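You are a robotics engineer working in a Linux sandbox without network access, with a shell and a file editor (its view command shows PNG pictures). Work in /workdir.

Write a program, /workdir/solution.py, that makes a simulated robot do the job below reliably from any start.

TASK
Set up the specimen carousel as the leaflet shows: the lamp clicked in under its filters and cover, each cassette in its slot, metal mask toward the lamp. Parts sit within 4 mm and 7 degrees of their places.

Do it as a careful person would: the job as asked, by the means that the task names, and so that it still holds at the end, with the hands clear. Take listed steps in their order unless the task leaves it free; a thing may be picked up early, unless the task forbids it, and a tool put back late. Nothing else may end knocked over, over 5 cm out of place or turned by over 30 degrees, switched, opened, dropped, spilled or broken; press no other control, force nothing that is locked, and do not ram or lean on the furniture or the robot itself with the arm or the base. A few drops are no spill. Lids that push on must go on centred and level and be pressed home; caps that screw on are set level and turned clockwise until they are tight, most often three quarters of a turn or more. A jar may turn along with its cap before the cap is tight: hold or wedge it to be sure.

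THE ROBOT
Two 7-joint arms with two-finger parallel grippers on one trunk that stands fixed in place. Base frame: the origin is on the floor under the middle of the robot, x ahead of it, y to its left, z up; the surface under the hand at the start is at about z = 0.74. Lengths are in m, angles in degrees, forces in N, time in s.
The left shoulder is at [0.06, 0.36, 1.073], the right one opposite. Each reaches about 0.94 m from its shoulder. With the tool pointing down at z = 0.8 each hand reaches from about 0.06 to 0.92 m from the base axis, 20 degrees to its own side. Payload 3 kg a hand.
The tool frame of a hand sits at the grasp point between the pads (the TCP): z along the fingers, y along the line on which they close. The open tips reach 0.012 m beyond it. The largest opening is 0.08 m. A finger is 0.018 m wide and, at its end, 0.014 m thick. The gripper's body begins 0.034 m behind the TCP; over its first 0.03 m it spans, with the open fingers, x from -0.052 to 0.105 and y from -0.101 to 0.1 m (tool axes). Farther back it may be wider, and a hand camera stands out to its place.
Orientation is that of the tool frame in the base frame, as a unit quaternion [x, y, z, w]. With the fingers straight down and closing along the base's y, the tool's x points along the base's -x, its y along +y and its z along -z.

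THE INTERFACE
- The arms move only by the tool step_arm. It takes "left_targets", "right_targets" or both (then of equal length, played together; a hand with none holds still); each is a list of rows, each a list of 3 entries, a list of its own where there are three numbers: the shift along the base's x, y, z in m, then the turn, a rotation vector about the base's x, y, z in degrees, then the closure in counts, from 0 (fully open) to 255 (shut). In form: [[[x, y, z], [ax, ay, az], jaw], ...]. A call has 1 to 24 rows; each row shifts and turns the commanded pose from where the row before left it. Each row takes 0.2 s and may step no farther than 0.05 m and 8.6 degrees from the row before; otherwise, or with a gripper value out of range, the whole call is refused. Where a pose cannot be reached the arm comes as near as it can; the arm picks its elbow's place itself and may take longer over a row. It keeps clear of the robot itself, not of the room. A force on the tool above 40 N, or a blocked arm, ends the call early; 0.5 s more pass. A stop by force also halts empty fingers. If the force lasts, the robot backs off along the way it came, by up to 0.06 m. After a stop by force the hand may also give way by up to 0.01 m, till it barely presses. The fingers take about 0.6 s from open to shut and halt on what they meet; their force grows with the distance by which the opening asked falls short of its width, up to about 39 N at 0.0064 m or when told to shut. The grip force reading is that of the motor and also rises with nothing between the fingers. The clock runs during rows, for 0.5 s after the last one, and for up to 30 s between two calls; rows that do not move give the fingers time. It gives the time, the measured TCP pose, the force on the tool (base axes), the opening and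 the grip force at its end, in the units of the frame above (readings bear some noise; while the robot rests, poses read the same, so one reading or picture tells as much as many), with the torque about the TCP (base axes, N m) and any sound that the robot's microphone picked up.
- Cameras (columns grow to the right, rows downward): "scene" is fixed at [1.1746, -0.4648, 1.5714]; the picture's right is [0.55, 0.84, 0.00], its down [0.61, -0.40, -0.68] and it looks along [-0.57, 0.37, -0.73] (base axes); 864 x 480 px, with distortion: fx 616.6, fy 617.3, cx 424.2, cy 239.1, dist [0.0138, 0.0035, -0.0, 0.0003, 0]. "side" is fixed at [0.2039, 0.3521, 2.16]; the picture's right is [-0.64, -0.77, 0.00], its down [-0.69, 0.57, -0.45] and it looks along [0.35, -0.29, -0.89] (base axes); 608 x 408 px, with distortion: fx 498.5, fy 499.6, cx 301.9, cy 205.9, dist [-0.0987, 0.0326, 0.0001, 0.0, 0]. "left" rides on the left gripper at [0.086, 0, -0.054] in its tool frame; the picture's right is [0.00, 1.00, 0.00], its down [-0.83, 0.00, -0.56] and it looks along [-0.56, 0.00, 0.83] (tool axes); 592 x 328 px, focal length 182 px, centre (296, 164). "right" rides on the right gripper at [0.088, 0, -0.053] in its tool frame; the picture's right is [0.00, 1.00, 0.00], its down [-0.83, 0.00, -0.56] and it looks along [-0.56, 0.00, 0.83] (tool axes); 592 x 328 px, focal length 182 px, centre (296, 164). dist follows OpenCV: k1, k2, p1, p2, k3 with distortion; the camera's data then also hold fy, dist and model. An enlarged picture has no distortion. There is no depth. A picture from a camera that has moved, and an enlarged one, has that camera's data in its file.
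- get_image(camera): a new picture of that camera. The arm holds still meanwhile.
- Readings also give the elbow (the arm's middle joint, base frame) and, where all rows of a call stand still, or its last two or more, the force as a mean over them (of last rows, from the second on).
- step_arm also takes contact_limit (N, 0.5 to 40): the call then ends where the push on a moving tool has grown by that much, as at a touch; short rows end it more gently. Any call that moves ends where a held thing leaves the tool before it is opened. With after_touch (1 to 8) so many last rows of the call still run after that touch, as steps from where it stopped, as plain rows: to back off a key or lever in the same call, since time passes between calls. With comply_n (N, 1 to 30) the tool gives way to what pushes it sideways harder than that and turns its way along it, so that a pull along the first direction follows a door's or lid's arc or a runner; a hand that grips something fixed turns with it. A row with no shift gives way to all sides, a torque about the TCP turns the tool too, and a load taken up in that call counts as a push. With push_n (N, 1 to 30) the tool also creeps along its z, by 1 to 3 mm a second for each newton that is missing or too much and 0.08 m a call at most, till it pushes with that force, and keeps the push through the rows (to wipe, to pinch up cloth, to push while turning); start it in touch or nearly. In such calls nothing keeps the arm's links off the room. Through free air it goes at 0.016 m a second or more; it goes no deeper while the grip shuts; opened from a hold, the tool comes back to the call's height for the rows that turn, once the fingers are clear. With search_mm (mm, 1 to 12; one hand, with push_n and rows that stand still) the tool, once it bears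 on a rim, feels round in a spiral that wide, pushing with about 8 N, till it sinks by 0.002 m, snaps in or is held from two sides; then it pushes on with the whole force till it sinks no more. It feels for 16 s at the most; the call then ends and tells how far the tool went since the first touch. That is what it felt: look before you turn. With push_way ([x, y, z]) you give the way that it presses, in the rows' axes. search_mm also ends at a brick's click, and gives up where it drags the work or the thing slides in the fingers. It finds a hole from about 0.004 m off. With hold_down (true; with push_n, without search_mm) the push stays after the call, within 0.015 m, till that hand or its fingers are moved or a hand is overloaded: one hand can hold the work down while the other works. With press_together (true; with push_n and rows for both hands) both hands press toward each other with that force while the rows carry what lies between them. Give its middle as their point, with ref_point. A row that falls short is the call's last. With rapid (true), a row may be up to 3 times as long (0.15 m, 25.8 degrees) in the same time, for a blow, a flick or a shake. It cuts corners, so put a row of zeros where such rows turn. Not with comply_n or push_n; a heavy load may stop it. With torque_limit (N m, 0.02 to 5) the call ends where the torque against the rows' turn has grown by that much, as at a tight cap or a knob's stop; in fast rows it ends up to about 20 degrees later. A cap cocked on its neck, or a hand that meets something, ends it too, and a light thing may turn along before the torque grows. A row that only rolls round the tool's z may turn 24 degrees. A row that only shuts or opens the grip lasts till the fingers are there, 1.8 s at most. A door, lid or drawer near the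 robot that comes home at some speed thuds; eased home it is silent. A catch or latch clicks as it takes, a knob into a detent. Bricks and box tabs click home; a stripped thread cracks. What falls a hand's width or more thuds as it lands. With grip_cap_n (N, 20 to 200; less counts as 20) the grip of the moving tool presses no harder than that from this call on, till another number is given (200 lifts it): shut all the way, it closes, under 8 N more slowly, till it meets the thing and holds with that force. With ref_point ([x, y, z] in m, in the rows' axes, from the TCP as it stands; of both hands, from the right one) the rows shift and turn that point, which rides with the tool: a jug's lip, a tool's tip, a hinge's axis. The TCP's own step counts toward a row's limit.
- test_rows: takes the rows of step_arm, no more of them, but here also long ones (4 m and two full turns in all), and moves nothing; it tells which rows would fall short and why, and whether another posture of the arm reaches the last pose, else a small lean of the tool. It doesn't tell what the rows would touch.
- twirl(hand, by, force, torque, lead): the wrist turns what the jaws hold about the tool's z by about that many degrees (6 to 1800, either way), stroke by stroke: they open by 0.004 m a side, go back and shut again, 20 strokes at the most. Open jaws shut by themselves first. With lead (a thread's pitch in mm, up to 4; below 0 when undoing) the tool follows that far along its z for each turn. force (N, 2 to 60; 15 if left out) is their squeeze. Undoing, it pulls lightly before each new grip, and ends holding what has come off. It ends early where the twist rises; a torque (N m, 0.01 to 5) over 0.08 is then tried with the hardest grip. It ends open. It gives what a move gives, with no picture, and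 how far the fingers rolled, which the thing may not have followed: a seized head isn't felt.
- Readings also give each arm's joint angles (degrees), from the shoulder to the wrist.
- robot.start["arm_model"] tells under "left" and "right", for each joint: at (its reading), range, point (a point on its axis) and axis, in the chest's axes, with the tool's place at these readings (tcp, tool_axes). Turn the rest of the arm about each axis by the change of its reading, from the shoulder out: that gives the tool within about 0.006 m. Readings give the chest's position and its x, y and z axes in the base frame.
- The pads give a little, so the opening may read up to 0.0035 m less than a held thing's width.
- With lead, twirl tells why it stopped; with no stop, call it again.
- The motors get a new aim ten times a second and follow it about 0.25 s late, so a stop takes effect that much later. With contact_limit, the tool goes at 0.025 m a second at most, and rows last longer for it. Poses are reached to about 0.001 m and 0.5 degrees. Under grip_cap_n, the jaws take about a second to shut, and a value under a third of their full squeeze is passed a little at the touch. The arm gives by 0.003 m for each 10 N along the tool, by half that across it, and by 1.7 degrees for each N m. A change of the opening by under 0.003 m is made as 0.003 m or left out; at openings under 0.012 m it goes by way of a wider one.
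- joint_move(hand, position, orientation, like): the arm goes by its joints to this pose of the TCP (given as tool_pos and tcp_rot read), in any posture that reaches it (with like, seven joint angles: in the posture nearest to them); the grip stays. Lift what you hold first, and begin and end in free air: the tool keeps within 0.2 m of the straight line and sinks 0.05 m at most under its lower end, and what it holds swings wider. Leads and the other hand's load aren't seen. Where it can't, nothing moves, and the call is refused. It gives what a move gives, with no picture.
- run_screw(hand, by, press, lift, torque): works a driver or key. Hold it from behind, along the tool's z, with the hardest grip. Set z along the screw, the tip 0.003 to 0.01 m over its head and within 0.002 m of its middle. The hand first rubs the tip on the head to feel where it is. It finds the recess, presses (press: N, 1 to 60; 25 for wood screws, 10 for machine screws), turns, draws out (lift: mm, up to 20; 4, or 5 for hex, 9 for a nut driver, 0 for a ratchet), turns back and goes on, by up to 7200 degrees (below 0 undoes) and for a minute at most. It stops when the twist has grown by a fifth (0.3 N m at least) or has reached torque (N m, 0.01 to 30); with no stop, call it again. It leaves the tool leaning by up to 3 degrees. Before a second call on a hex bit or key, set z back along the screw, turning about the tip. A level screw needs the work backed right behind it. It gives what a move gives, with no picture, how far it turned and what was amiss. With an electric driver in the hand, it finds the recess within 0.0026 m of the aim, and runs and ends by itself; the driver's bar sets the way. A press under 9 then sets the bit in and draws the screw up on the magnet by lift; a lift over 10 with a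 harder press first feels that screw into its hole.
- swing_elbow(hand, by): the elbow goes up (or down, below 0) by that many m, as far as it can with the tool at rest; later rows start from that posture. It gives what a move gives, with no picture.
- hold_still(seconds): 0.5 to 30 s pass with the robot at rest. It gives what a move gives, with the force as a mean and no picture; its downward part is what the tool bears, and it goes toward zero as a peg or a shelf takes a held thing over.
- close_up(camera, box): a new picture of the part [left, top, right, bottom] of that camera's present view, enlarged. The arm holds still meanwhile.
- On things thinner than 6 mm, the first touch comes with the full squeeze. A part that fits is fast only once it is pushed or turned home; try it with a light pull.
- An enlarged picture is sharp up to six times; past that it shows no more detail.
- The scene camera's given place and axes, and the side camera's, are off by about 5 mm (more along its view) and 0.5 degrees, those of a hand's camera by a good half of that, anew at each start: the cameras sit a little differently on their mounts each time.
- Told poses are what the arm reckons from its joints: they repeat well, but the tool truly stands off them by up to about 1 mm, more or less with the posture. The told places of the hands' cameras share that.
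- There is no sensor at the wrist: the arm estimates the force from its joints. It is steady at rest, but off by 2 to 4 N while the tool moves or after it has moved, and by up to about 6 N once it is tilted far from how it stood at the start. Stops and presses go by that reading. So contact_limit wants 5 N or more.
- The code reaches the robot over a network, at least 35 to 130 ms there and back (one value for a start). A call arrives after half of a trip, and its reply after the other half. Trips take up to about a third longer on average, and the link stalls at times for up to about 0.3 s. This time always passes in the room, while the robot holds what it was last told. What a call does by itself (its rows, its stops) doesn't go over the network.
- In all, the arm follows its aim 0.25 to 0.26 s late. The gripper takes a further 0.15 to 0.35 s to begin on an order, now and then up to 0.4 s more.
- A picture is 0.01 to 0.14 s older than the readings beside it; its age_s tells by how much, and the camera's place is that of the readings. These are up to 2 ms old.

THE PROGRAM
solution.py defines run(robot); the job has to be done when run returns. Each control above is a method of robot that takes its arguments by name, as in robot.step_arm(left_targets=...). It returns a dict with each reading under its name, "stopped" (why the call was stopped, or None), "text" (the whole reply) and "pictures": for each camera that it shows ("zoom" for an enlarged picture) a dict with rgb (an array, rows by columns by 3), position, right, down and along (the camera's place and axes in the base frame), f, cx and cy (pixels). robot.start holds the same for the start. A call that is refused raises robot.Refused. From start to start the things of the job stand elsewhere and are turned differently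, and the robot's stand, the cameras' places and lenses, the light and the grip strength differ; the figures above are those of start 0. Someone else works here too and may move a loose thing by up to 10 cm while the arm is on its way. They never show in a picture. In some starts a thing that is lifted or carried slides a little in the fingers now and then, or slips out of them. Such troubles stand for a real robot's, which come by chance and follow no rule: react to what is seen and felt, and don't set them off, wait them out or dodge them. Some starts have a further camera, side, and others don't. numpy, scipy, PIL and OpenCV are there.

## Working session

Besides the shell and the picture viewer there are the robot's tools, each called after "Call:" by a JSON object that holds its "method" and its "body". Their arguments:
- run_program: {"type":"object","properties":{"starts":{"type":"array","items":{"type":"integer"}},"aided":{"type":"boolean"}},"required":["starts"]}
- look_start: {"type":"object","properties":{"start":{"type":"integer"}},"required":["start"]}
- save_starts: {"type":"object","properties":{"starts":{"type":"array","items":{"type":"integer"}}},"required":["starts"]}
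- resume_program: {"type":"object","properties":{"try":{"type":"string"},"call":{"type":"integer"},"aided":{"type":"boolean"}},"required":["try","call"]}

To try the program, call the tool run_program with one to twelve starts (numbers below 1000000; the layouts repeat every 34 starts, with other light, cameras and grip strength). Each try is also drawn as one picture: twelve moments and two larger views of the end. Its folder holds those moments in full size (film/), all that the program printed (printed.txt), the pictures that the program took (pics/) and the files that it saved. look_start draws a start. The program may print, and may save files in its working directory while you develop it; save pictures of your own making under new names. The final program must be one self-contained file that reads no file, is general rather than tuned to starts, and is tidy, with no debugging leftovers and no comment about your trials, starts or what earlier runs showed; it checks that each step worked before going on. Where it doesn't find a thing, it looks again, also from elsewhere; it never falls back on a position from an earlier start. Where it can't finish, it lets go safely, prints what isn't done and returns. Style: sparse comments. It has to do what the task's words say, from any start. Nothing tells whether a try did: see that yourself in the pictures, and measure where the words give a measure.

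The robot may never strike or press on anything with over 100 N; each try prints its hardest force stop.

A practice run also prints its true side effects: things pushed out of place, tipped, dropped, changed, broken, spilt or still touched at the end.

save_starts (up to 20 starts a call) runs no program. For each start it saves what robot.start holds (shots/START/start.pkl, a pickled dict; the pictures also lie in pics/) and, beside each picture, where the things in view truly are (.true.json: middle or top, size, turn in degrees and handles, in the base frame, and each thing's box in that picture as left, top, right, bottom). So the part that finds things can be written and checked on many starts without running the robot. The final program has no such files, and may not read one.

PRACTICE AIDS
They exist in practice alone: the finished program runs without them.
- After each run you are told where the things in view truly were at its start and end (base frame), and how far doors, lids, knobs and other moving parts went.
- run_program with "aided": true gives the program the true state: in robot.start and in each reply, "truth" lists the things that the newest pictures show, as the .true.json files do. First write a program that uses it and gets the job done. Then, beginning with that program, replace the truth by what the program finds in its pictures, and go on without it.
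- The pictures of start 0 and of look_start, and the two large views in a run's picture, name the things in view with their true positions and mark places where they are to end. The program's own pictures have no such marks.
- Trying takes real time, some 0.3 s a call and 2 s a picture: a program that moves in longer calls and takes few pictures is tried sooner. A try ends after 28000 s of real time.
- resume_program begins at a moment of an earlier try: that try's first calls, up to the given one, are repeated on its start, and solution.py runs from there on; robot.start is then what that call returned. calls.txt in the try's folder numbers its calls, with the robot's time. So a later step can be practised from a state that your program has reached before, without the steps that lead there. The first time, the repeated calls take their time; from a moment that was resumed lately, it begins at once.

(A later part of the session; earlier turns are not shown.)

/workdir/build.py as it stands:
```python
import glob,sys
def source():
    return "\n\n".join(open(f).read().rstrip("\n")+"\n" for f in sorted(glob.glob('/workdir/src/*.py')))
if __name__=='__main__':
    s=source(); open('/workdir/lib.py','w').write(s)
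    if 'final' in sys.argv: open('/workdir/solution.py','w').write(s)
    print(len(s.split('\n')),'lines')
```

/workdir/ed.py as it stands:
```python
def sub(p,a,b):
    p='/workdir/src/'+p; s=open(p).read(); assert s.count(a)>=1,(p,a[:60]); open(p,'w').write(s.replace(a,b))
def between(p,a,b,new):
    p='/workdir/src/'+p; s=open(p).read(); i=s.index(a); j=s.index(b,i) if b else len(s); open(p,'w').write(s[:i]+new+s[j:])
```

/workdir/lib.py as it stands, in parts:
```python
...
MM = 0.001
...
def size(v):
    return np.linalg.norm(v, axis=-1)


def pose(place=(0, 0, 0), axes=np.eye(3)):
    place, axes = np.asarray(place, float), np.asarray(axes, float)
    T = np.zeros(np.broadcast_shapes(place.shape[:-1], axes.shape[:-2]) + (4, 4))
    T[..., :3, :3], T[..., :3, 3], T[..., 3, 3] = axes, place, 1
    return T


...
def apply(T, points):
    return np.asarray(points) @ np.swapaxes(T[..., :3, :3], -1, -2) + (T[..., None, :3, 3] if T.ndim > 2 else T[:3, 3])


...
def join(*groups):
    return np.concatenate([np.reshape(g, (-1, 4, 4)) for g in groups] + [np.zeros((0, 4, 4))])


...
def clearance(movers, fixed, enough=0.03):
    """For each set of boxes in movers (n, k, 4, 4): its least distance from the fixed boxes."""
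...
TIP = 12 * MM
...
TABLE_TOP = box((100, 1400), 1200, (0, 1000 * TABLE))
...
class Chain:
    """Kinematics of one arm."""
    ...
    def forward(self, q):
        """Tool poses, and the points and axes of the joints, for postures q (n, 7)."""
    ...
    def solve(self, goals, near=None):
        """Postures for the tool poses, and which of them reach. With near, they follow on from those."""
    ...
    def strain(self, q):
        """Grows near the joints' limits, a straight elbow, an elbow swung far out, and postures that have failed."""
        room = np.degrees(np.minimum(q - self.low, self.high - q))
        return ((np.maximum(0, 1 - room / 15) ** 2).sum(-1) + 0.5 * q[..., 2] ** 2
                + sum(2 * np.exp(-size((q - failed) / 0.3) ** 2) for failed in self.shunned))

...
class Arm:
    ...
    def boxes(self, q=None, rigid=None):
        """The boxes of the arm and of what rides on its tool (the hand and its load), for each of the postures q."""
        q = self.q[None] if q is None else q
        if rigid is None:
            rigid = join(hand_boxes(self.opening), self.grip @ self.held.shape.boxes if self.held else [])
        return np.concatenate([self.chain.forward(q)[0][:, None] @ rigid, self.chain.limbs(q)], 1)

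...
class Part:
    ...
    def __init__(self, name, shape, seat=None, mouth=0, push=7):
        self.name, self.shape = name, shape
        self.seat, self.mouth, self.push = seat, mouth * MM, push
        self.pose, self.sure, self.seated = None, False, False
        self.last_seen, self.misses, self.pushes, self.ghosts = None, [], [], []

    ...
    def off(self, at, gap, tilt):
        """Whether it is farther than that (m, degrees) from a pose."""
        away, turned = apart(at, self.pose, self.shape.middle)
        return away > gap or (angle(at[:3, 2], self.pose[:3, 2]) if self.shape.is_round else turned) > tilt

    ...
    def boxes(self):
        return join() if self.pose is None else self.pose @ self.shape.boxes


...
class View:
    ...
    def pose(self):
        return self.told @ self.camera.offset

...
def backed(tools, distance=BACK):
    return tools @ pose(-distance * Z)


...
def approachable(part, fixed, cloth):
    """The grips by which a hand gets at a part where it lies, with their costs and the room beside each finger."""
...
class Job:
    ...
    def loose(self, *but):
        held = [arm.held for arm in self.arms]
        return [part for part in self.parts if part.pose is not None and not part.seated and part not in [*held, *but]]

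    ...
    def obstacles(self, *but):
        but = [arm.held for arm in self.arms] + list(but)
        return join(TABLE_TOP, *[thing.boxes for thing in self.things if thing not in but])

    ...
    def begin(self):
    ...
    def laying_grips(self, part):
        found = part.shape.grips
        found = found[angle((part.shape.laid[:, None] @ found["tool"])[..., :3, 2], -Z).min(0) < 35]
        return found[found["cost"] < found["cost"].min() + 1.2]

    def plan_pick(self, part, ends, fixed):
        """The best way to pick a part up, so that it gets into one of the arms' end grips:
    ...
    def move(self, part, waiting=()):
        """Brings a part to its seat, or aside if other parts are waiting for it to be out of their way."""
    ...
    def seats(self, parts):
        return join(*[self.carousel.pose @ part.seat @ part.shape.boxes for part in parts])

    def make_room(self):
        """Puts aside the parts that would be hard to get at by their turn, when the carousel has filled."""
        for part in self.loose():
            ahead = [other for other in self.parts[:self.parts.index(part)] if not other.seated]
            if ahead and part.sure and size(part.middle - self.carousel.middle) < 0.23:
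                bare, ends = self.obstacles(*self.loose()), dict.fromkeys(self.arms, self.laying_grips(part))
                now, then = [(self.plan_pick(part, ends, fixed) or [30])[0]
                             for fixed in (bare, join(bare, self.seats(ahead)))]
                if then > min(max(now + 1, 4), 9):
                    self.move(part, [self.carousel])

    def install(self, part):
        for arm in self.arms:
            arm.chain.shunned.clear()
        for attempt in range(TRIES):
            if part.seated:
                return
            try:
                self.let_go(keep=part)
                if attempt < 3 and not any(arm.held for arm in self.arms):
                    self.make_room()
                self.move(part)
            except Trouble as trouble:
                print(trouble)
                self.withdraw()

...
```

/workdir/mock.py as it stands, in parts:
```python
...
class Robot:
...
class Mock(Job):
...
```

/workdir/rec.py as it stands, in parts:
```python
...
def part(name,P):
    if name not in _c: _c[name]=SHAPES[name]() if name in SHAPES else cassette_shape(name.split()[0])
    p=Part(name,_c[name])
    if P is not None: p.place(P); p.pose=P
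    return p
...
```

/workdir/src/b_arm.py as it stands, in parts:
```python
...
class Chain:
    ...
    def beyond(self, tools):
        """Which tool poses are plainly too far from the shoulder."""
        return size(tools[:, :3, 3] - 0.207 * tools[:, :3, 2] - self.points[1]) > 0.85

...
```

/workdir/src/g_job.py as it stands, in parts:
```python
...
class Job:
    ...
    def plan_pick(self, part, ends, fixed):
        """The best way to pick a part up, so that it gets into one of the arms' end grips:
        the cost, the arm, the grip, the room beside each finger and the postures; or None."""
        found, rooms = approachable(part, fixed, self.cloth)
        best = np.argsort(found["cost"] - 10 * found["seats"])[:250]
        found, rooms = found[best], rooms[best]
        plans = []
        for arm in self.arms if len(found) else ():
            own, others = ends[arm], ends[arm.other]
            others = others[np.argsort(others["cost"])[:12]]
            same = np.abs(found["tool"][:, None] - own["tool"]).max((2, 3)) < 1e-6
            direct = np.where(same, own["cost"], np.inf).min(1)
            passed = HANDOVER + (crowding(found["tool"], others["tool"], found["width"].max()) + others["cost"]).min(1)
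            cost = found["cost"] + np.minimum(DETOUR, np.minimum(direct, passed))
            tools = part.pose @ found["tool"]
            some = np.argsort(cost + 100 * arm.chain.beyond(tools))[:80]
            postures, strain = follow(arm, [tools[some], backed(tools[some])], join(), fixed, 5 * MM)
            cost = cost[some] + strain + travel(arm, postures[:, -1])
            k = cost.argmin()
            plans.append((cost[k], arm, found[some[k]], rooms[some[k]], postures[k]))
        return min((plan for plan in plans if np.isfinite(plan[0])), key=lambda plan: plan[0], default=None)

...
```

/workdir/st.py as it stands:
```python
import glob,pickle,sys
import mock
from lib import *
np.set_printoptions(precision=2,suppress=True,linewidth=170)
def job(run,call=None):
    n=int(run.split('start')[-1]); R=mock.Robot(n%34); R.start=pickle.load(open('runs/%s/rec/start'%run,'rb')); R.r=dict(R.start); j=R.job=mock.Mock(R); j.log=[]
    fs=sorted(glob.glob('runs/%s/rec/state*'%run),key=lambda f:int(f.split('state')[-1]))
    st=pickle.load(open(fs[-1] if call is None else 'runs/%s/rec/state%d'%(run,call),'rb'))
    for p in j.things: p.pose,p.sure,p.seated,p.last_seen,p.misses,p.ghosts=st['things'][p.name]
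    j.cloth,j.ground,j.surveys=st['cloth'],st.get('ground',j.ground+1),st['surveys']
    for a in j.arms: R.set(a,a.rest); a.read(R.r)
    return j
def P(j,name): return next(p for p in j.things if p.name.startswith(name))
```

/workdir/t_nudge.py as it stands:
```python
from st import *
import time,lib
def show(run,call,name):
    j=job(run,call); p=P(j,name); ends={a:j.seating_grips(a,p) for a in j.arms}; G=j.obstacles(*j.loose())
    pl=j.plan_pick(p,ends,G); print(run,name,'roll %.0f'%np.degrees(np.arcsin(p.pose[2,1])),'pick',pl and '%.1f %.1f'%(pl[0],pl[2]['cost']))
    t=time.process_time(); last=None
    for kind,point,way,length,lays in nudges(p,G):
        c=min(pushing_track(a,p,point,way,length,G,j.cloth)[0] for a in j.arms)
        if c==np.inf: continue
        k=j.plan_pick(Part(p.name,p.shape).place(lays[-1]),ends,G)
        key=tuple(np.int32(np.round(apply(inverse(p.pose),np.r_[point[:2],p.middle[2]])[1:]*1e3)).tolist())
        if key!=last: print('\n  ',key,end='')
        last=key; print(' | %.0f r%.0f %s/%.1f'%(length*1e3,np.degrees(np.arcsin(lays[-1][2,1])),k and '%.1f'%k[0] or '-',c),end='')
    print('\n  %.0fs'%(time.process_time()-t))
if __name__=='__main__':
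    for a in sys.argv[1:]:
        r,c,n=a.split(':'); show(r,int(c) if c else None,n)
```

```bash
cd /workdir && python3 top.py 022_start14:308:black 022_start14::orange; ls v | head; cat top.py
```

```text
1.txt
a.png
a13.png
a17.png
b.png
c1.png
m0.txt
m1.txt
m10.txt
m12.txt
from st import *
def top(j,centre,extra=(),span=0.17,px=420):
    im=np.full((px,px,3),255,np.uint8); s=px/2/span
    def uv(p): return np.int32(np.c_[px/2-(p[:,1]-centre[1])*s,px/2-(p[:,0]-centre[0])*s])
    col=dict(red=(0,0,255),green=(0,160,0),black=(0,0,0),orange=(0,140,255),purple=(160,0,160),yellow=(0,200,220),teal=(160,160,0),pink=(200,150,255),blue=(255,0,0),rack=(255,170,120))
    for B,c in [(j.cloth,(220,220,170))]+[(t.boxes,col.get(t.name.split()[0],(130,130,130))) for t in j.things]+list(extra):
        for b in B: cv2.polylines(im,[cv2.convexHull(uv(apply(b,CUBE)))],True,c,1)
    return im
if __name__=='__main__':
    from mont import mont
    ims=[]
    for a in sys.argv[1:]:
        r,c,n=a.split(':'); j=job(r,int(c) if c else None); ims.append(top(j,P(j,n).middle))
    mont(ims,'v/a.png',3,(420,420),sys.argv[1:])
```

View /workdir/v/a.png

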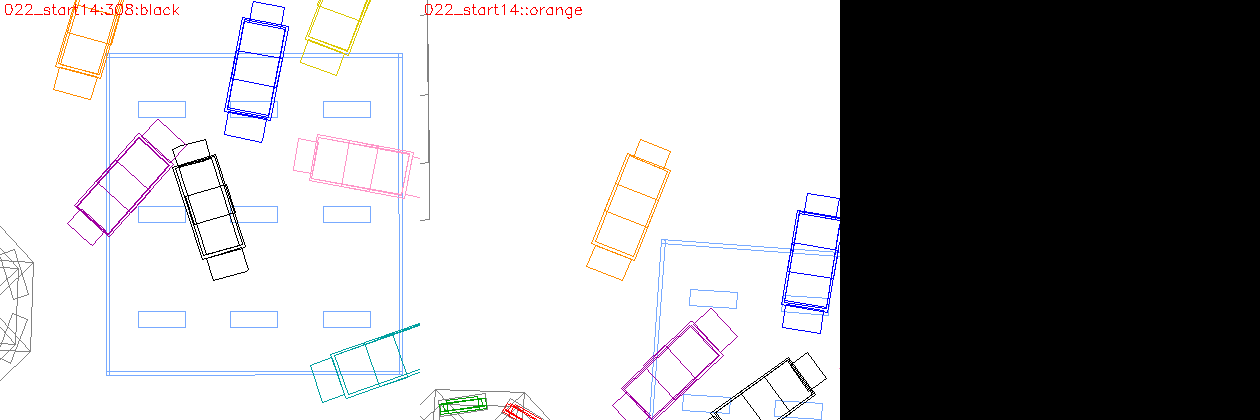

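```bash
cd /workdir && cat src/b_arm.py; cat st.py; ls runs/022_start14; tail -30 runs/022_start14/log.txt | cut -c1-220
```

```text
# ---------------------------------------------------------------- the arms

FULL_OPENING = 0.08
TIP = 12 * MM
PALM = join(box(20, 103, (-100, -34)), box((-52, -28), 16, (-88, -44)), box((71, 110), 13, (-88, -49)),
            box((25, 85), 6, (-98, -70)))
WRIST = join(box(50, 50, (-275, -100)), turn(Z, 45) @ box(95, 45, (-150, -100)))
TABLE_TOP = box((100, 1400), 1200, (0, 1000 * TABLE))


def fingers(opening, stroke=0):
    y = opening / 2 / MM
    one = join(box(9, (y - stroke / MM, y + 14.2), (-5, 12)), box(10, (y + 9, y + 21), (-14, -5)),
               box(10.5, (y + 13, y + 27), (-34, -14)))
    return join(one, turn(Z, 180) @ one)


def hand_boxes(opening):
    return join(fingers(opening), PALM)


class Chain:
    """Kinematics of one arm."""

    def __init__(self, model, chest):
        self.zero = np.radians(model["at"])
        self.low, self.high = np.radians(np.array(model["range"]) + [6, -6]).T
        self.low[3] = np.radians(38)
        self.points = apply(chest, model["point"])
        self.axes = unit(np.array(model["axis"]) @ chest[:3, :3].T)
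        self.tool = chest @ pose(model["tcp"], aligned(model["tool_axes"][2], model["tool_axes"][0]))
        self.skew = np.array([np.cross(np.eye(3), a) for a in self.axes])
        self.shunned = []

    def forward(self, q):
        """Tool poses, and the points and axes of the joints, for postures q (n, 7)."""
        R, shift = np.eye(3)[None], np.zeros((1, 3))
        points, axes = np.empty((2, len(q), 7, 3))
        for j, K in enumerate(self.skew):
            points[:, j], axes[:, j] = R @ self.points[j] + shift, R @ self.axes[j]
            a = (q[:, j] - self.zero[j])[:, None, None]
            R = R @ (np.eye(3) + np.sin(a) * K + (1 - np.cos(a)) * (K @ K))
            shift = points[:, j] - R @ self.points[j]
        return pose(shift, R) @ self.tool, points, axes

    def solve(self, goals, near=None):
        """Postures for the tool poses, and which of them reach. With near, they follow on from those."""
        if near is None:
            q = np.radians([0., 10, 0, 115, 0, 55, 0])[None].repeat(len(goals), 0)
            q[:, 0] = np.radians(azimuth(goals[:, :3, 3] - 0.2 * goals[:, :3, 2] - self.points[0])) * self.axes[0, 2]
        else:
            q = np.array(np.broadcast_to(near, (len(goals), 7)))
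        free = np.ones_like(q)
        middle = (self.low[6] + self.high[6]) / 2
        for step in range(0 if near is None else 22, 40):
            tool, points, axes = self.forward(q)
            D = goals[:, :3, :3] @ np.swapaxes(tool[:, :3, :3], 1, 2)
            axis = (D - np.swapaxes(D, 1, 2))[:, [2, 0, 1], [1, 2, 0]]
            swing = unit(axis) * np.arctan2(size(axis), np.trace(D, axis1=1, axis2=2) - 1)[:, None]
            error = np.c_[goals[:, :3, 3] - tool[:, :3, 3], 0.3 * swing]
            if step == 0:
                q[:, 6] = (swing * axes[:, 6]).sum(1)
                continue
            J = np.concatenate([np.cross(axes, tool[:, None, :3, 3] - points), 0.3 * axes], 2)
            Jw = J * free[..., None]
            pull = -q * [0, 0, 0.4, 0, 0.05, 0, 0] * free * (step < 22)
            gain = np.linalg.solve(np.swapaxes(J, 1, 2) @ Jw + 2e-4 * np.eye(6),
                                   (error - (J * pull[..., None]).sum(1))[..., None])
            move = pull + (Jw @ gain)[..., 0]
            q = q + move / np.maximum(1, np.abs(move).max(1, keepdims=True) / 0.35)
            wrapped = (q[:, 6] - middle + np.pi) % (2 * np.pi) + middle - np.pi
            free = np.where((q < self.low) | (q > self.high), 0.01, 1.0)
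            q = np.clip(q, self.low, self.high)
            if step < 14:
                q[:, 6], free[:, 6] = wrapped, 1
        return q, size(error) < 0.4 * MM

    def beyond(self, tools):
        """Which tool poses are plainly too far from the shoulder."""
        return size(tools[:, :3, 3] - 0.207 * tools[:, :3, 2] - self.points[1]) > 0.85

    def strain(self, q):
        """Grows near the joints' limits, a straight elbow, an elbow swung far out, and postures that have failed."""
        room = np.degrees(np.minimum(q - self.low, self.high - q))
        return ((np.maximum(0, 1 - room / 15) ** 2).sum(-1) + 0.5 * q[..., 2] ** 2
                + sum(2 * np.exp(-size((q - failed) / 0.3) ** 2) for failed in self.shunned))

    def limbs(self, q):
        tool, points, axes = self.forward(q)

        def limb(a, b, across, half):
            axes_ = aligned(b - a, across)
            extent = np.stack(np.broadcast_arrays(*half, size(b - a) / 2 + 0.055), -1)
            return pose((a + b) / 2, axes_ * extent[:, None])[:, None]

        return np.concatenate([tool[:, None] @ WRIST,
                               limb(points[:, 1], points[:, 3], axes[:, 3], (0.09, 0.07)),
                               limb(points[:, 3], points[:, 5], axes[:, 5], (0.09, 0.06)),
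                               limb(points[:, 5], tool[:, :3, 3] - 0.207 * tool[:, :3, 2], axes[:, 5], (0.06, 0.06))],
                              1)


class Arm:
    """One arm with its gripper: its readings, its moves, and what it holds."""

    def __init__(self, robot, name):
        self.robot, self.name = robot, name
        self.side = 1 if name == "left" else -1
        start = robot.start
        x, _, z = start["chest axes"]
        self.chain = Chain(start["arm_model"][name], pose(start["chest position"], aligned(z, x)))
        self.rest = self.chain.solve(pose([[0.36, 0.5 * self.side, 1.16]], aligned(-Z, -X)))[0][0]
        self.jaw, self.shut = 0, False
        self.other = self.held = self.grip = self.taken = self.width = None
        self.read(start)
        self.camera = Camera(robot, name, self)

    def read(self, reply):
        self.tool = pose(reply[self.name + "_tool_pos"], Rotation.from_quat(reply[self.name + "_tcp_rot"]).as_matrix())
        self.q = np.radians(reply[self.name + "_joint angles"])
        self.opening = reply[self.name + "_opening"]
        if self.held:
            self.held.pose = self.tool @ self.grip

    def hold(self, part):
        self.held, self.width = part, self.opening
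        self.grip = self.taken = inverse(self.tool) @ part.pose

    def boxes(self, q=None, rigid=None):
        """The boxes of the arm and of what rides on its tool (the hand and its load), for each of the postures q."""
        q = self.q[None] if q is None else q
        if rigid is None:
            rigid = join(hand_boxes(self.opening), self.grip @ self.held.shape.boxes if self.held else [])
        return np.concatenate([self.chain.forward(q)[0][:, None] @ rigid, self.chain.limbs(q)], 1)

    def route(self, goal, fixed, margin=0.02):
        """Postures that lead to the goal by moves that are straight in the joints and stay clear; or None."""
        ends = np.array([self.q, goal])
        tools = self.chain.forward(ends)[0]
        lifts = [pose(Z * up + X * back) @ tools for up, back in ((0.06, 0), (0.12, -0.03), (0.22, -0.08))]
        above, reached = self.chain.solve(join(*lifts), np.tile(ends, (3, 1)))
        rests = self.rest[None].repeat(2, 0)
        rests[:, 6] = ends[:, 6]
        between = self.q + RANDOM.random((12, 7)) * (goal - self.q) - RANDOM.random((12, 1)) * [0, 0.5, 0, 0, 0, 0, 0]
        nodes = np.concatenate([ends, above[reached], rests, between])
        room = np.minimum(margin, 0.7 * clearance(self.boxes(ends), fixed))

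        def free(a, b):
            share = np.linspace(0, 1, int(np.abs(nodes[a] - nodes[b]).max() / 0.04) + 3)[:, None]
            q = nodes[a] + share * (nodes[b] - nodes[a])
            path = self.chain.forward(q)[0][:, :3, 3]
            bulge = size(path - path[0] - share * (path[-1] - path[0])).max()
            if bulge > 0.18 or path[:, 2].min() < path[[0, -1], 2].min() - 0.04:
                return False
            needed = np.minimum(margin, (room + 0.1 * size(path[:, None] - tools[:, :3, 3])).min(1))
            return (clearance(self.boxes(q), fixed) >= needed)[1:].all()

        def cost(a, b):
            return 0 if a == b else 0.7 + np.abs(nodes[a] - nodes[b]).max()

        queue, done = [(0, 0, [0])], set()
        while queue:
            _, spent, trail = heapq.heappop(queue)
            here = trail[-1]
            if here in done or (here and not free(trail[-2], here)):
                continue
            if here == 1:
                return nodes[trail[1:]]
            done.add(here)
            for k in set(range(len(nodes))) - done:
                heapq.heappush(queue, (spent + cost(here, k) + cost(k, 1), spent + cost(here, k), trail + [k]))
        return None

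    def call(self, control, **arguments):
        try:
            reply = control(**arguments)
        except self.robot.Refused as refusal:
            raise Trouble(f"the {self.name} arm refused a move: {refusal}")
        self.other.read(reply)
        self.read(reply)
        return reply

    def play(self, rows, **options):
        return self.call(self.robot.step_arm, **{self.name + "_targets": rows}, **options)

    def pause(self, rows=1, **options):
        return self.play([[[0, 0, 0], [0, 0, 0], self.jaw]] * rows, **options)

    def check(self, reply, goal=None):
        """Raises Trouble if the load is gone or the tool didn't get to its goal."""
        if self.held and reply["stopped"] and goal is not None:
            self.pause(3)
        if self.held and abs(self.opening - self.width) > max(4 * MM, 0.15 * self.width):
            part, self.held = self.held, None
            part.lose()
            raise Trouble(f"the {part.name} slipped out of the {self.name} hand")
        if goal is not None and differ(goal, self.tool, 8 * MM, 4):
            self.chain.shunned.append(self.chain.solve(goal[None], self.q)[0][0])
            raise Trouble(f"the {self.name} arm fell short: {reply['stopped'] or 'out of reach'}")

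    def through(self, tools, **options):
        """Plays the rows that lead through these poses, of which the first is the present one."""
        shifts = np.diff(tools[:, :3, 3], axis=0)
        swings = Rotation.from_matrix((tools[1:] @ inverse(tools[:-1]))[:, :3, :3]).as_rotvec(degrees=True)
        rows = [[shift, swing, self.jaw] for shift, swing in zip(shifts.tolist(), swings.tolist())]
        for done in range(0, len(rows), 24):
            reply = self.play(rows[done:done + 24], **options)
            if reply["stopped"]:
                break
        return reply

    def line(self, goal, step=0.03, touch=None, must=None):
        """Moves the tool straight to a pose. With touch (N) it ends at a contact, which is no Trouble unless it must
        get there."""
        for _ in range(2):
            shift, swing = (goal - self.tool)[:3, 3], untwist(goal @ inverse(self.tool))[3:]
            share = np.linspace(0, 1, int(max(size(shift) / step, np.degrees(size(swing)) / 7)) + 2)[:, None]
            tools = pose(self.tool[:3, 3] + share * shift, spin(share * swing) @ self.tool[:3, :3])
            reply = self.through(tools, **({"contact_limit": touch} if touch else {}))
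            if touch or reply["stopped"] or not differ(goal, self.tool, 3 * MM, 2):
                break
        self.check(reply, goal if must or not touch else None)
        return reply

    def shift(self, by, **options):
        return self.line(pose(by) @ self.tool, **options)

    def shake(self, stroke):
        count = int(np.ceil(stroke / 0.149))
        rows = [[[0, 0, way * stroke / count], [0, 0, 0], self.jaw] for way in [1] * count + [-1] * count]
        self.check(self.play(rows * (12 // count), rapid=True))

    def swing_to(self, q):
        """Goes to a posture by the joints; where that is refused, by rows along the same way."""
        goal = self.chain.forward(q[None])[0][0]
        try:
            reply = self.call(self.robot.joint_move, hand=self.name, position=goal[:3, 3].tolist(),
                              orientation=Rotation.from_matrix(goal[:3, :3]).as_quat().tolist(),
                              like=np.degrees(q).tolist())
        except Trouble:
            path = self.chain.forward(np.linspace(self.q, q, 41))[0][:, :3, 3]
            count = int(max(np.abs(q - self.q).sum() / 0.14, 40 * size(np.diff(path, axis=0)).max() / 0.035)) + 2
            reply = self.through(self.chain.forward(np.linspace(self.q, q, count))[0])
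        self.check(reply, goal)

    def set_jaws(self, opening):
        jaw = int(np.clip(round(255 * (1 - opening / FULL_OPENING)), 0, 255))
        self.shut = False
        if jaw != self.jaw or abs(self.opening - opening) > 3 * MM:
            self.jaw = jaw
            self.pause()

    def grasp(self, width):
        """Shuts the fingers as far as their full force needs; whether they met something of that width."""
        self.set_jaws(width - 11 * MM if width > 24 * MM else 0)
        self.shut = True
        return -4 * MM < self.opening - width < 3 * MM

    def release(self, room=4 * MM):
        self.held = None
        self.set_jaws(self.opening + 2 * room + MM)
import glob,pickle,sys
import mock
from lib import *
np.set_printoptions(precision=2,suppress=True,linewidth=170)
def job(run,call=None):
    n=int(run.split('start')[-1]); R=mock.Robot(n%34); R.start=pickle.load(open('runs/%s/rec/start'%run,'rb')); R.r=dict(R.start); j=R.job=mock.Mock(R); j.log=[]
    fs=sorted(glob.glob('runs/%s/rec/state*'%run),key=lambda f:int(f.split('state')[-1]))
    st=pickle.load(open(fs[-1] if call is None else 'runs/%s/rec/state%d'%(run,call),'rb'))
    for p in j.things: p.pose,p.sure,p.seated,p.last_seen,p.misses,p.ghosts=st['things'][p.name]
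    j.cloth,j.ground,j.surveys=st['cloth'],st.get('ground',j.ground+1),st['surveys']
    for a in j.arms: R.set(a,a.rest); a.read(R.r)
    return j
def P(j,name): return next(p for p in j.things if p.name.startswith(name))
calls.txt
film
film.png
log.txt
pics
printed.txt
rec
solution.py
 956.0 !! the black cassette wasn't found
 956.0 MOVE #859 black cassette []
 993.2 stock black ? cloth 26
1046.2 stock black ? cloth 24
1046.2 !! the black cassette wasn't found
1046.2 MOVE #957 black cassette []
1083.5 stock black ? cloth 24
1136.8 stock black ? cloth 24
1136.8 !! the black cassette wasn't found
1136.8 MOVE #1055 black cassette []
1176.3 stock black ? cloth 26
1237.4 stock black ? cloth 21
1237.4 !! the black cassette wasn't found
1237.4 MOVE #1155 orange cassette []
1237.4 !! no hand gets at the orange cassette
1237.4 MOVE #1155 orange cassette []
1286.6 stock black ? cloth 26
1286.6     look_for orange cassette off 1 mm 1 deg roll 1 err [ 1.5  0.1 -0.9] tilt 89.6/89 yaw 0.5 rack [ 734.4 -254.5  750.7]
1286.6 !! no hand gets at the orange cassette
1286.6 MOVE #1187 orange cassette []
1336.5 stock black ? cloth 29
1336.5     look_for orange cassette off 0 mm 0 deg roll 0 err [ 1.5  0.2 -1.1] tilt 89.6/89 yaw 0.4 rack [ 734.5 -254.5  750.8]
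1336.5 !! no hand gets at the orange cassette
1336.5 MOVE #1219 orange cassette []
1385.0 stock black ? cloth 31
1385.0     look_for orange cassette off 1 mm 0 deg roll 0 err [ 1.   0.1 -0.6] tilt 89.7/89 yaw 0.5 rack [ 734.3 -254.6  750.8]
1385.0 !! no hand gets at the orange cassette
1385.0 STOP Enough()
1419.7 !! Not done: black cassette, orange cassette, purple cassette, yellow cassette, teal cassette, pink cassette, blue cassette
1419.7 OFF: black 176.3mm 161deg, yellow 445.0mm 94deg, purple 267.9mm 135deg, orange 344.6mm 89deg, blue 395.4mm 101deg, pink 366.7mm 93deg, teal 294.6mm 143deg
```

```bash
cd /workdir && cat > t1.py <<'E'
from st import *
j=job('022_start14'); p=P(j,'orange'); a=j.arms[1]; c=a.chain
found,rooms=approachable(p,j.obstacles(p),j.cloth); print(len(found))
tools=p.pose@found['tool']
q,ok=c.solve(tools); print(ok.sum(), np.sort(found['cost'][ok])[:10], np.sort(found['cost'])[250])
for k in np.flatnonzero(ok)[np.argsort(found['cost'][ok])[:8]]: print(found['cost'][k], apply(found['tool'][k],TIP*Z)*1e3, found['tool'][k][:3,2], np.degrees(q[k]), c.strain(q[k]))
T,pts,ax=c.forward(np.radians([[0,30,0,38,0,50,0]])); print(size(pts[0,5]-pts[0,1]), pts[0], T)
def wrist(tools):
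    d=c.points[1]-tools[:,:3,3]+0.207*tools[:,:3,2]; h=(d*tools[:,:3,2]).sum(1)
    return np.hypot(h,size(d-h[:,None]*tools[:,:3,2])-0.088)
w=wrist(tools); print(np.sort(w[ok])[-5:], np.sort(w[~ok])[:10])
E
python3 t1.py
```

```text
258
9 [ 3.34  4.4   4.44  5.44  6.87  7.04  8.27  9.89 10.19] 11.067553518904932
3.338710034081181 [1.45 0.   8.39] [0.97 0.   0.26] [  20.58   79.96   -1.7    38.22  -10.8    50.52 -131.84] 0.9884077590229016
4.403938047251085 [1.45 0.   2.39] [0.97 0.   0.26] [  20.93   76.96   -1.82   43.8   -11.16   48.03 -130.98] 0.3765294781970042
4.43612043180755 [-0.48  0.    7.87] [0.97 0.   0.26] [  20.61   79.18   -1.72   39.37  -10.85   50.16 -131.74] 0.8322880437419323
5.43612043180755 [-0.48  0.    1.87] [0.97 0.   0.26] [  20.97   76.38   -1.83   44.6   -11.2    47.82 -130.91] 0.3141445541933077
6.873804102449093 [3.38 0.   2.91] [0.97 0.   0.26] [  20.89   77.57   -1.81   42.96  -11.12   48.25 -131.05] 0.44849553077056314
7.043763998883905 [-0.43  0.   22.75] [0.87 0.   0.5 ] [  22.54   74.46   -5.43   52.51  -28.11   33.38 -115.19] 0.0055380300143394855
8.270893042100372 [ 1.3   0.   23.75] [0.87 0.   0.5 ] [  22.45   75.03   -5.39   51.72  -27.98   33.57 -115.38] 0.011666553939295488
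9.891973674585568 [-0.43  0.   31.75] [0.87 0.   0.5 ] [  21.84   77.05   -5.02   47.72  -27.01   35.24 -117.11] 0.12768011833736176
0.7159656969376164 [[ 0.06 -0.36  1.07]
 [ 0.06 -0.36  1.07]
 [ 0.22 -0.36  1.35]
 [ 0.29 -0.36  1.31]
 [ 0.61 -0.36  1.53]
 [ 0.61 -0.36  1.53]
 [ 0.75 -0.36  1.55]] [[[-0.47  0.    0.88  0.84]
  [-0.    1.   -0.   -0.36]
  [-0.88 -0.   -0.47  1.51]
  [ 0.    0.    0.    1.  ]]]
[0.71 0.71 0.71 0.71 0.72] [0.72 0.73 0.73 0.73 0.73 0.73 0.73 0.73 0.73 0.73]
```

```bash
cd /workdir && cat > e1.py <<'E'
from ed import *
between('b_arm.py','    def beyond(self, tools):','    def strain(self, q):','''    def beyond(self, tools):
        """Which tool poses put the wrist too far from the shoulder."""
        ways = self.points[1] - tools[:, :3, 3] + 0.207 * tools[:, :3, 2]
        along = (ways * tools[:, :3, 2]).sum(1)
        return np.hypot(along, size(np.cross(ways, tools[:, :3, 2])) - 0.088) > 0.717

''')
sub('g_job.py','''        best = np.argsort(found["cost"] - 10 * found["seats"])[:250]
''','''        too_far = np.all([arm.chain.beyond(part.pose @ found["tool"]) for arm in self.arms], 0)
        best = np.argsort(found["cost"] - 10 * found["seats"] + 100 * too_far)[:250]
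''')
E
python3 e1.py; python3 build.py; grep -n "def between" -A8 ed.py; time python3 t_nudge.py 022_start14::orange 022_start14::yellow 015_start3::purple 015_start10::blue
```

```text
2163 lines
3:def between(p,a,b,new):
4-    p='/workdir/src/'+p; s=open(p).read(); i=s.index(a); j=s.index(b,i) if b else len(s); open(p,'w').write(s[:i]+new+s[j:])
022_start14 orange roll 0 pick None

   (-16, 4) | 15 r0 -/3.3
   (-19, 30) | 15 r0 -/4.2 | 30 r0 -/5.2
   (0, 0) | 15 r0 -/4.4 | 30 r0 -/3.6 | 45 r0 -/4.9
  17s
022_start14 yellow roll 2 pick 3.9 1.9

   (-16, 5) | 15 r0 2.8/1.9 | 30 r0 2.7/1.9 | 45 r0 3.0/1.9 | 60 r0 4.0/1.9 | 75 r-6 3.4/1.9
   (-19, 30) | 15 r0 2.8/1.5 | 30 r0 2.7/1.5 | 45 r0 3.3/1.5 | 60 r-6 4.5/1.6 | 75 r0 9.8/3.5
   (-19, 58) | 15 r0 3.1/2.2 | 30 r0 2.8/2.2 | 45 r0 4.5/2.2 | 60 r0 5.7/2.2 | 75 r-12 7.6/2.2
   (15, 5) | 15 r6 4.6/1.4 | 30 r6 6.4/1.6
   (19, 31) | 15 r6 5.0/1.5 | 30 r0 8.6/2.7 | 45 r0 -/2.7 | 60 r0 -/2.7 | 75 r0 -/2.7
   (19, 58) | 15 r0 3.6/1.6 | 30 r0 3.8/1.8 | 45 r6 5.0/2.1
   (19, 86) | 15 r0 2.8/2.8 | 30 r0 2.8/3.6
  26s
015_start3 purple roll 21 pick None

   (-14, 4) | 15 r12 11.0/3.3
   (-17, 30) | 15 r18 9.7/3.6
   (-17, 58) | 15 r0 10.0/4.2
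   (13, 4) | 15 r18 -/1.9 | 30 r18 -/2.4
   (0, 0) | 15 r18 -/1.8 | 30 r18 -/1.8 | 45 r18 -/1.8 | 60 r6 -/1.8 | 75 r6 -/2.1
  21s
015_start10 blue roll 16 pick 9.4 6.5

   (-16, 4) | 15 r6 5.7/1.5 | 30 r6 5.2/2.2
   (-19, 30) | 15 r6 4.9/1.8
   (-18, 58) | 15 r0 4.8/2.5
   (-18, 86) | 15 r18 8.9/3.2
   (-12, 111) | 15 r12 8.8/3.7 | 30 r24 -/3.7
   (13, 5) | 15 r18 -/2.0
   (16, 31) | 15 r6 11.9/1.9
   (17, 59) | 15 r18 19.0/2.6
   (17, 86) | 15 r12 7.2/3.0
   (11, 111) | 15 r6 5.3/1.9 | 30 r6 4.5/2.7 | 45 r6 3.6/3.0
   (-2, 1) | 15 r12 10.0/5.4 | 30 r6 7.2/5.9 | 45 r6 9.5/6.4
   (0, 112) | 15 r12 5.5/2.8 | 30 r18 8.7/2.8 | 45 r12 6.2/2.8 | 60 r0 3.5/2.8 | 75 r6 5.8/2.8
  23s
real	1m52.976s
user	1m48.056s
sys	0m1.881s
```

```bash
cd /workdir && cat ts.sh; time sh ts.sh 022_start14:74 022_start5 022_start10 022_start12 022_start17 2>&1 | cut -c1-250 | tail -40
```

```text
export OMP_NUM_THREADS=1 OPENBLAS_NUM_THREADS=1
echo $@ | tr ' ' '\n' | xargs -P2 -I{} python3 t_s.py {}
022_start5 37s green^ 0.64/0.35 | black^ 0.57/0.27,0.64/0.33 | teal^ 0.63/0.31,0.66/0.31
022_start14:74 50s lamp 0.47/0.29,0.58/0.21,0.57/0.25 ERR314 | narrow?? 0.26/0.14,0.27/0.16,0.26/0.17,0.25/0.16 | wide?? 0.38/0.17,0.40/0.11,0.38/0.12,0.40/0.13 | cover?? 0.75/0.15,0.77/0.17,0.74/0.15,0.77/0.13 | green?? 0.40/0.26,0.50/0.12,0.49/0.14
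022_start12 24s 
022_start10 51s yellow^ 0.61/0.38 | blue?? 0.72/0.17,0.76/0.21,0.76/0.21,0.76/0.19
022_start17 21s 
real	2m11.452s
user	3m44.974s
sys	0m9.495s
```

```bash
cd /workdir && cat > t1.py <<'E'
from st import *
j=job('022_start14'); p=P(j,'orange'); a=j.arms[1]; c=a.chain
fixed=j.obstacles(p)
found,rooms=approachable(p,fixed,j.cloth)
tools=p.pose@found['tool']
ok=~c.beyond(tools); print(ok.sum()); T=tools[ok]
q,r=c.solve(T); q2,r2=c.solve(backed(T),q)
print(r,r2); print(clearance(a.boxes(q,join()),fixed)*1e3, clearance(a.boxes(q2,join()),fixed)*1e3)
print(np.degrees(q2)); print(np.degrees(c.low),np.degrees(c.high))
for t in j.things+[None]:
    B=t.boxes if t else join(TABLE_TOP)
    print(t and t.name, clearance(a.boxes(q,join()),B)*1e3)
E
python3 t1.py | cut -c1-150; cat t_s.py | head -40
```

```text
10
[ True  True  True  True  True  True  True  True  True False] [ True  True  True  True  True  True  True  True  True  True]
[-14.1  -13.33 -12.47 -13.85 -11.46 -12.63 -13.79 -15.43 -15.59 -16.6 ] [-11.7  -13.68 -15.5  -17.49  19.75  17.75  15.76  18.47  16.48  14.56]
[[  26.13   57.46   -6.84   73.46  -30.77   30.52 -110.57]
 [  26.05   57.82   -6.83   73.08  -30.71   30.52 -110.65]
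 [  25.42   58.82   -6.53   70.99  -29.99   31.32 -111.94]
 [  25.35   59.18   -6.52   70.59  -29.93   31.34 -112.02]
 [  22.22   60.33   -1.86   62.66  -11.97   46.02 -129.38]
 [  22.19   60.64   -1.86   62.37  -11.97   45.99 -129.4 ]
 [  22.15   60.96   -1.85   62.08  -11.97   45.96 -129.42]
 [  21.85   61.58   -1.73   60.34  -11.82   47.02 -129.93]
 [  21.8    61.91   -1.71   60.03  -11.83   47.   -129.95]
 [  22.84   62.27   -3.5    59.78   -9.78   46.81 -130.81]]
[-158.  -93. -158.   38. -158.  -27. -203.] [158.  93. 158. 168. 158. 173. 113.]
carousel [ 2.95  2.95 10.6  10.6  30.   30.   30.   30.   30.   30.  ]
leaflet [30. 30. 30. 30. 30. 30. 30. 30. 30. 30.]
rack [30. 30. 30. 30. 30. 30. 30. 30. 30. 30.]
lamp [30. 30. 30. 30. 30. 30. 30. 30. 30. 30.]
narrow filter [30. 30. 30. 30. 30. 30. 30. 30. 30. 30.]
wide filter [17.85 17.57 22.78 22.45 29.18 29.03 28.86 30.   30.   30.  ]
cover [14.9  14.62 19.86 19.54 27.26 27.1  26.94 30.   29.83 28.78]
green cassette [-0.19  0.57  6.62  7.38  8.2   8.2   8.2  12.3  12.3  12.25]
red cassette [-14.1  -13.33 -12.47 -13.85 -11.46 -12.63 -13.79 -15.43 -15.59 -16.6 ]
black cassette [30. 30. 30. 30. 30. 30. 30. 30. 30. 30.]
orange cassette [30. 30. 30. 30. 30. 30. 30. 30. 30. 30.]
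purple cassette [30. 30. 30. 30. 30. 30. 30. 30. 30. 30.]
yellow cassette [30. 30. 30. 30. 30. 30. 30. 30. 30. 30.]
teal cassette [30. 30. 30. 30. 30. 30. 30. 30. 30. 30.]
pink cassette [30. 30. 30. 30. 30. 30. 30. 30. 30. 30.]
blue cassette [30. 30. 30. 30. 30. 30. 30. 30. 30. 30.]
None [30. 30. 30. 30. 30. 30. 30. 30. 30. 30.]
# replays the survey search on recorded stock views: t_s.py RUN[:n] ...
from rec import *
import time,json
class J(Job):
    def __init__(j):
        A=Arm.__init__; Arm.__init__=lambda s,r,n:setattr(s,'held',None); Job.__init__(j,None); Arm.__init__=A
def truth_err(p,T):
    key={'lamp':'xenon','cover':'cover','narrow filter':'narrow','wide filter':'wide'}.get(p.name,p.name.split()[-1])
    c=[t for t in T if key in t['name']]
    if key=='cassette' and len(c)==9: c=[c[RING.index(p.name.split()[0])]]
    return min([size(p.middle-t['centre']) for t in c],default=0)*1e3
if __name__=='__main__':
  for a in sys.argv[1:]:
    d=load(a.split(':')[0],int((a+':1').split(':')[1])); j=J(); t=time.process_time(); n={}
    st=int(rundir(a.split(':')[0]).split('start')[-1])%34
    T=json.load(open('shots/%d/pics/000_scene.true.json'%st)); T=T if isinstance(T,list) else T.get('things',T)
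    if len(d['truth'])>=14: T=d['truth']
    def lk(t,*x):
        f=Job.likeliest(j,t,*x); n.setdefault(t,[]).append(f); return f
    j.likeliest=lk
    j.seek([j.carousel,j.leaflet],d['V']); j.take_stock(d['V']); o=[] if j.rack.sure else ['NO RACK']
    for p in j.parts+[j.carousel,j.leaflet]:
        F=n[p]; e=truth_err(p,T) if p.sure and p in j.parts else 0
        if len(F)>1 or e>3 or not F[-1] or F[-1].merit<0.15: o.append('%s%s %s%s'%(p.name.split()[0],('^' if p.looks is not p.shape else '') if p.sure else '??',','.join('%.2f/%.2f'%(f.score,f.quality) if f else '-' for f in F),' ERR%.0f'%e if e>3 else ''))
    print(a,'%.0fs'%(time.process_time()-t),' | '.join(o),flush=True)
```

```bash
cd /workdir && cat > e1.py <<'E'
from ed import *
between('g_job.py','    def make_room(self):','    def install(self, part):','''    def make_room(self):
        """Puts aside the parts that would be hard to get at by their turn, when the carousel has filled."""
        for part in self.loose():
            ahead = [other for other in self.parts[:self.parts.index(part)] if not other.seated]
            if ahead and part.sure and (part.vetted is None or part.off(part.vetted, 8 * MM, 8)):
                bare, ends = self.obstacles(*self.loose()), dict.fromkeys(self.arms, self.laying_grips(part))
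                now, then = [(self.plan_pick(part, ends, fixed) or [30])[0]
                             for fixed in (bare, join(bare, self.seats(ahead)))]
                if then > min(max(now + 1, 4), 9) and (then > now or size(part.middle - self.carousel.middle) < 0.3):
                    self.move(part, [self.carousel])
                else:
                    part.vetted = part.pose

''')
sub('c_shapes.py','''        self.pose, self.sure, self.seated = None, False, False
        self.last_seen, self.misses, self.pushes, self.ghosts = None, [], [], []''','''        self.pose = self.last_seen = self.vetted = None
        self.sure = self.seated = False
        self.misses, self.pushes, self.ghosts = [], [], []''')
E
python3 e1.py; python3 build.py; cat mk.sh; cat > t1.py <<'E'
# which parts make_room would put aside first, per layout
import mock,sys,time
from lib import *
for n in range(34):
    try: R=mock.Robot(n)
    except Exception as e: print(n,'no world'); continue
    j=R.job=mock.Mock(R); j.log=[]; j.begin(); o=[]; t=time.time()
    j.move=lambda p,w=():o.append('%s(%.0f)'%(p.name.split()[0],100*size(p.middle-j.carousel.middle)))
    j.make_room(); print(n,o,'%.0fs'%(time.time()-t),flush=True)
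E
timeout 550 python3 t1.py
```

```text
2166 lines
export OMP_NUM_THREADS=1 OPENBLAS_NUM_THREADS=1
echo $@ | tr ' ' '\n' | xargs -P2 -I{} sh -c 'python3 mock.py {} > v/m{}.txt 2>&1'; for s in $@; do cat v/m$s.txt; doneTraceback (most recent call last):
  File "/workdir/t1.py", line 7, in <module>
    j=R.job=mock.Mock(R); j.log=[]; j.begin(); o=[]; t=time.time()
                                    ~~~~~~~^^
  File "/workdir/mock.py", line 42, in begin
    j.ground[1]=1; T=truth(j.n); rng=np.random.default_rng(j.n); get=lambda n:[t for t in T if n in t['name']]
                           ^^^
AttributeError: 'Mock' object has no attribute 'n'
```

```bash
cd /workdir && sed -n 36,100p mock.py | cut -c1-200; ls data/*.world | wc -l
```

```text
Arm.grasp=grasp
class F: quality=1
class V:
    def __init__(s,c): s.camera=c
class Mock(Job):
    def begin(j):
        j.ground[1]=1; T=truth(j.n); rng=np.random.default_rng(j.n); get=lambda n:[t for t in T if n in t['name']]
        c=get('carousel')[0]; j.set_carousel(pose(c['centre'])@turn(Z,c['yaw']-90))
        for t,col in zip(get('cassette'),RING):
            p=j.cassettes[ORDER.index(col)]
            p.place(pose(t['centre'])@turn(Z,t['yaw']-90+180*rng.integers(2))@turn(Y,t['tilt'])@turn(Z,180*rng.integers(2))@pose(-p.shape.middle))
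        for p,n in zip(j.tower,('xenon','narrow','wide','cover')):
            t=get(n)[0]; p.place(pose(t['centre']-p.shape.middle))
        for t in get('leaflet'):
            best=[pose(np.r_[t['centre'][:2],TABLE])@turn(Z,t['yaw']+a) for a in (0,180)]
            j.leaflet.place(min(best,key=lambda P:P[:3,1]@(j.carousel.middle-P[:3,3])))
        if not j.leaflet.sure: j.leaflet.place(pose((3,0,0)))
        for t in get('tray'):
            if t['size'][0]>0.23: j.rack.place(pose(np.r_[t['centre'][:2],TABLE])@turn(Z,t['yaw']))
            else: j.ground[1][np.abs(GRID-t['centre']).max(-1)<0.13]=0
        if os.path.exists('data/%d.fit'%j.n):
            P=pickle.load(open('data/%d.fit'%j.n,'rb'))[0]
            for k,col in enumerate(RING): j.cassettes[ORDER.index(col)].place(P[k+1])
            j.rack.place(P[14]); j.leaflet.place(P[15])
        if os.path.exists('data/%d.world'%j.n):
            W,cl,gr=pickle.load(open('data/%d.world'%j.n,'rb')); j.ground=gr if gr.ndim==3 else np.array([j.ground[0],1.0*~np.isin(GRID.round(3)@[1000,1,0],gr.round(3)@[1000,1,0])]); j.cloth=cl if cl.
            for p in j.things:
                if W[p.name] is not None: p.place(W[p.name])
        j.surveys=1
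        for a in j.arms: a.shift(Z*max(0,1.08-a.tool[2,3])); j.park(a)
    def look(j,a,*p): return V(a.camera)
    def sight(j,p,v):
        low=apply(p.pose,p.shape.corners)[:,2].min()
        p.place(raised(p.pose,max(0,TABLE-low-0.001)))
    def sight_load(j,a,*v): return True
    def sight_carousel(j,a,v): return j.carousel.pose
    def recheck(j,*a): pass
    def look_for(j,p): p.sure=True
    def inspect(j,a,p): p.place(j.carousel.pose@p.seat)
    def trails_cloth(j,a): j.log[-1]+='~'; return False
    def close_on(j,a,p,g,v):
        j.log.append('%s:%s%s'%(p.name.split()[0],a.name[0].upper(),'%.1f'%g['cost'] if g['cost']>2.5 else '')); return Job.close_on(j,a,p,g,v)
    def hand_over(j,a,t): r=Job.hand_over(j,a,t); j.log[-1]+='>' if r else 'x'; return r
    def put_down(j,a): r=Job.put_down(j,a); j.log[-1]+='_' if r else '!'; return r
    def seat(j,a):
        r=Job.seat(j,a)
        if r: j.log[-1]+='.'
        return r
if __name__=='__main__':
  for n in map(int,sys.argv[1:]):
    R=Robot(n); j=R.job=Mock(R); j.n=n; j.log=[]; t=time.time(); out=[]
    lib.print=lambda *a:j.log.append('[%s]'%str(a[0])[:60]); lib.TRIES=3
    try: j.work(); j.finish()
    except Exception: traceback.print_exc(limit=-3)
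    print(n,'sim %d cpu %d calls %d jm %d'%(R.t,time.time()-t,R.calls,R.jm),' '.join(j.log)[:700],flush=True)
22
```

```bash
cd /workdir && sed -i 's/j.log=\[\]; j.begin()/j.log=[]; j.n=n; j.begin()/' t1.py && timeout 570 python3 t1.py
```

```text
0 ['purple(15)'] 11s
1 [] 14s
2 ['pink(15)'] 13s
3 ['purple(22)'] 14s
4 [] 11s
5 [] 11s
6 [] 12s
7 [] 10s
8 [] 10s
9 [] 14s
10 [] 12s
11 [] 12s
12 [] 12s
13 [] 11s
14 ['orange(26)'] 13s
15 [] 12s
16 [] 12s
17 [] 12s
18 ['blue(19)'] 13s
19 [] 11s
20 [] 14s
21 ['orange(19)'] 12s
22 [] 11s
23 [] 11s
24 [] 13s
25 [] 12s
26 [] 14s
27 [] 13s
28 ['yellow(13)'] 15s
29 [] 14s
30 [] 11s
31 ['blue(21)'] 12s
32 [] 11s
```

```bash
cd /workdir
cat solution.py
```

```text
import sys; sys.path.insert(0,'/workdir')
import dev
def run(robot): dev.run(robot,cap=12)
```

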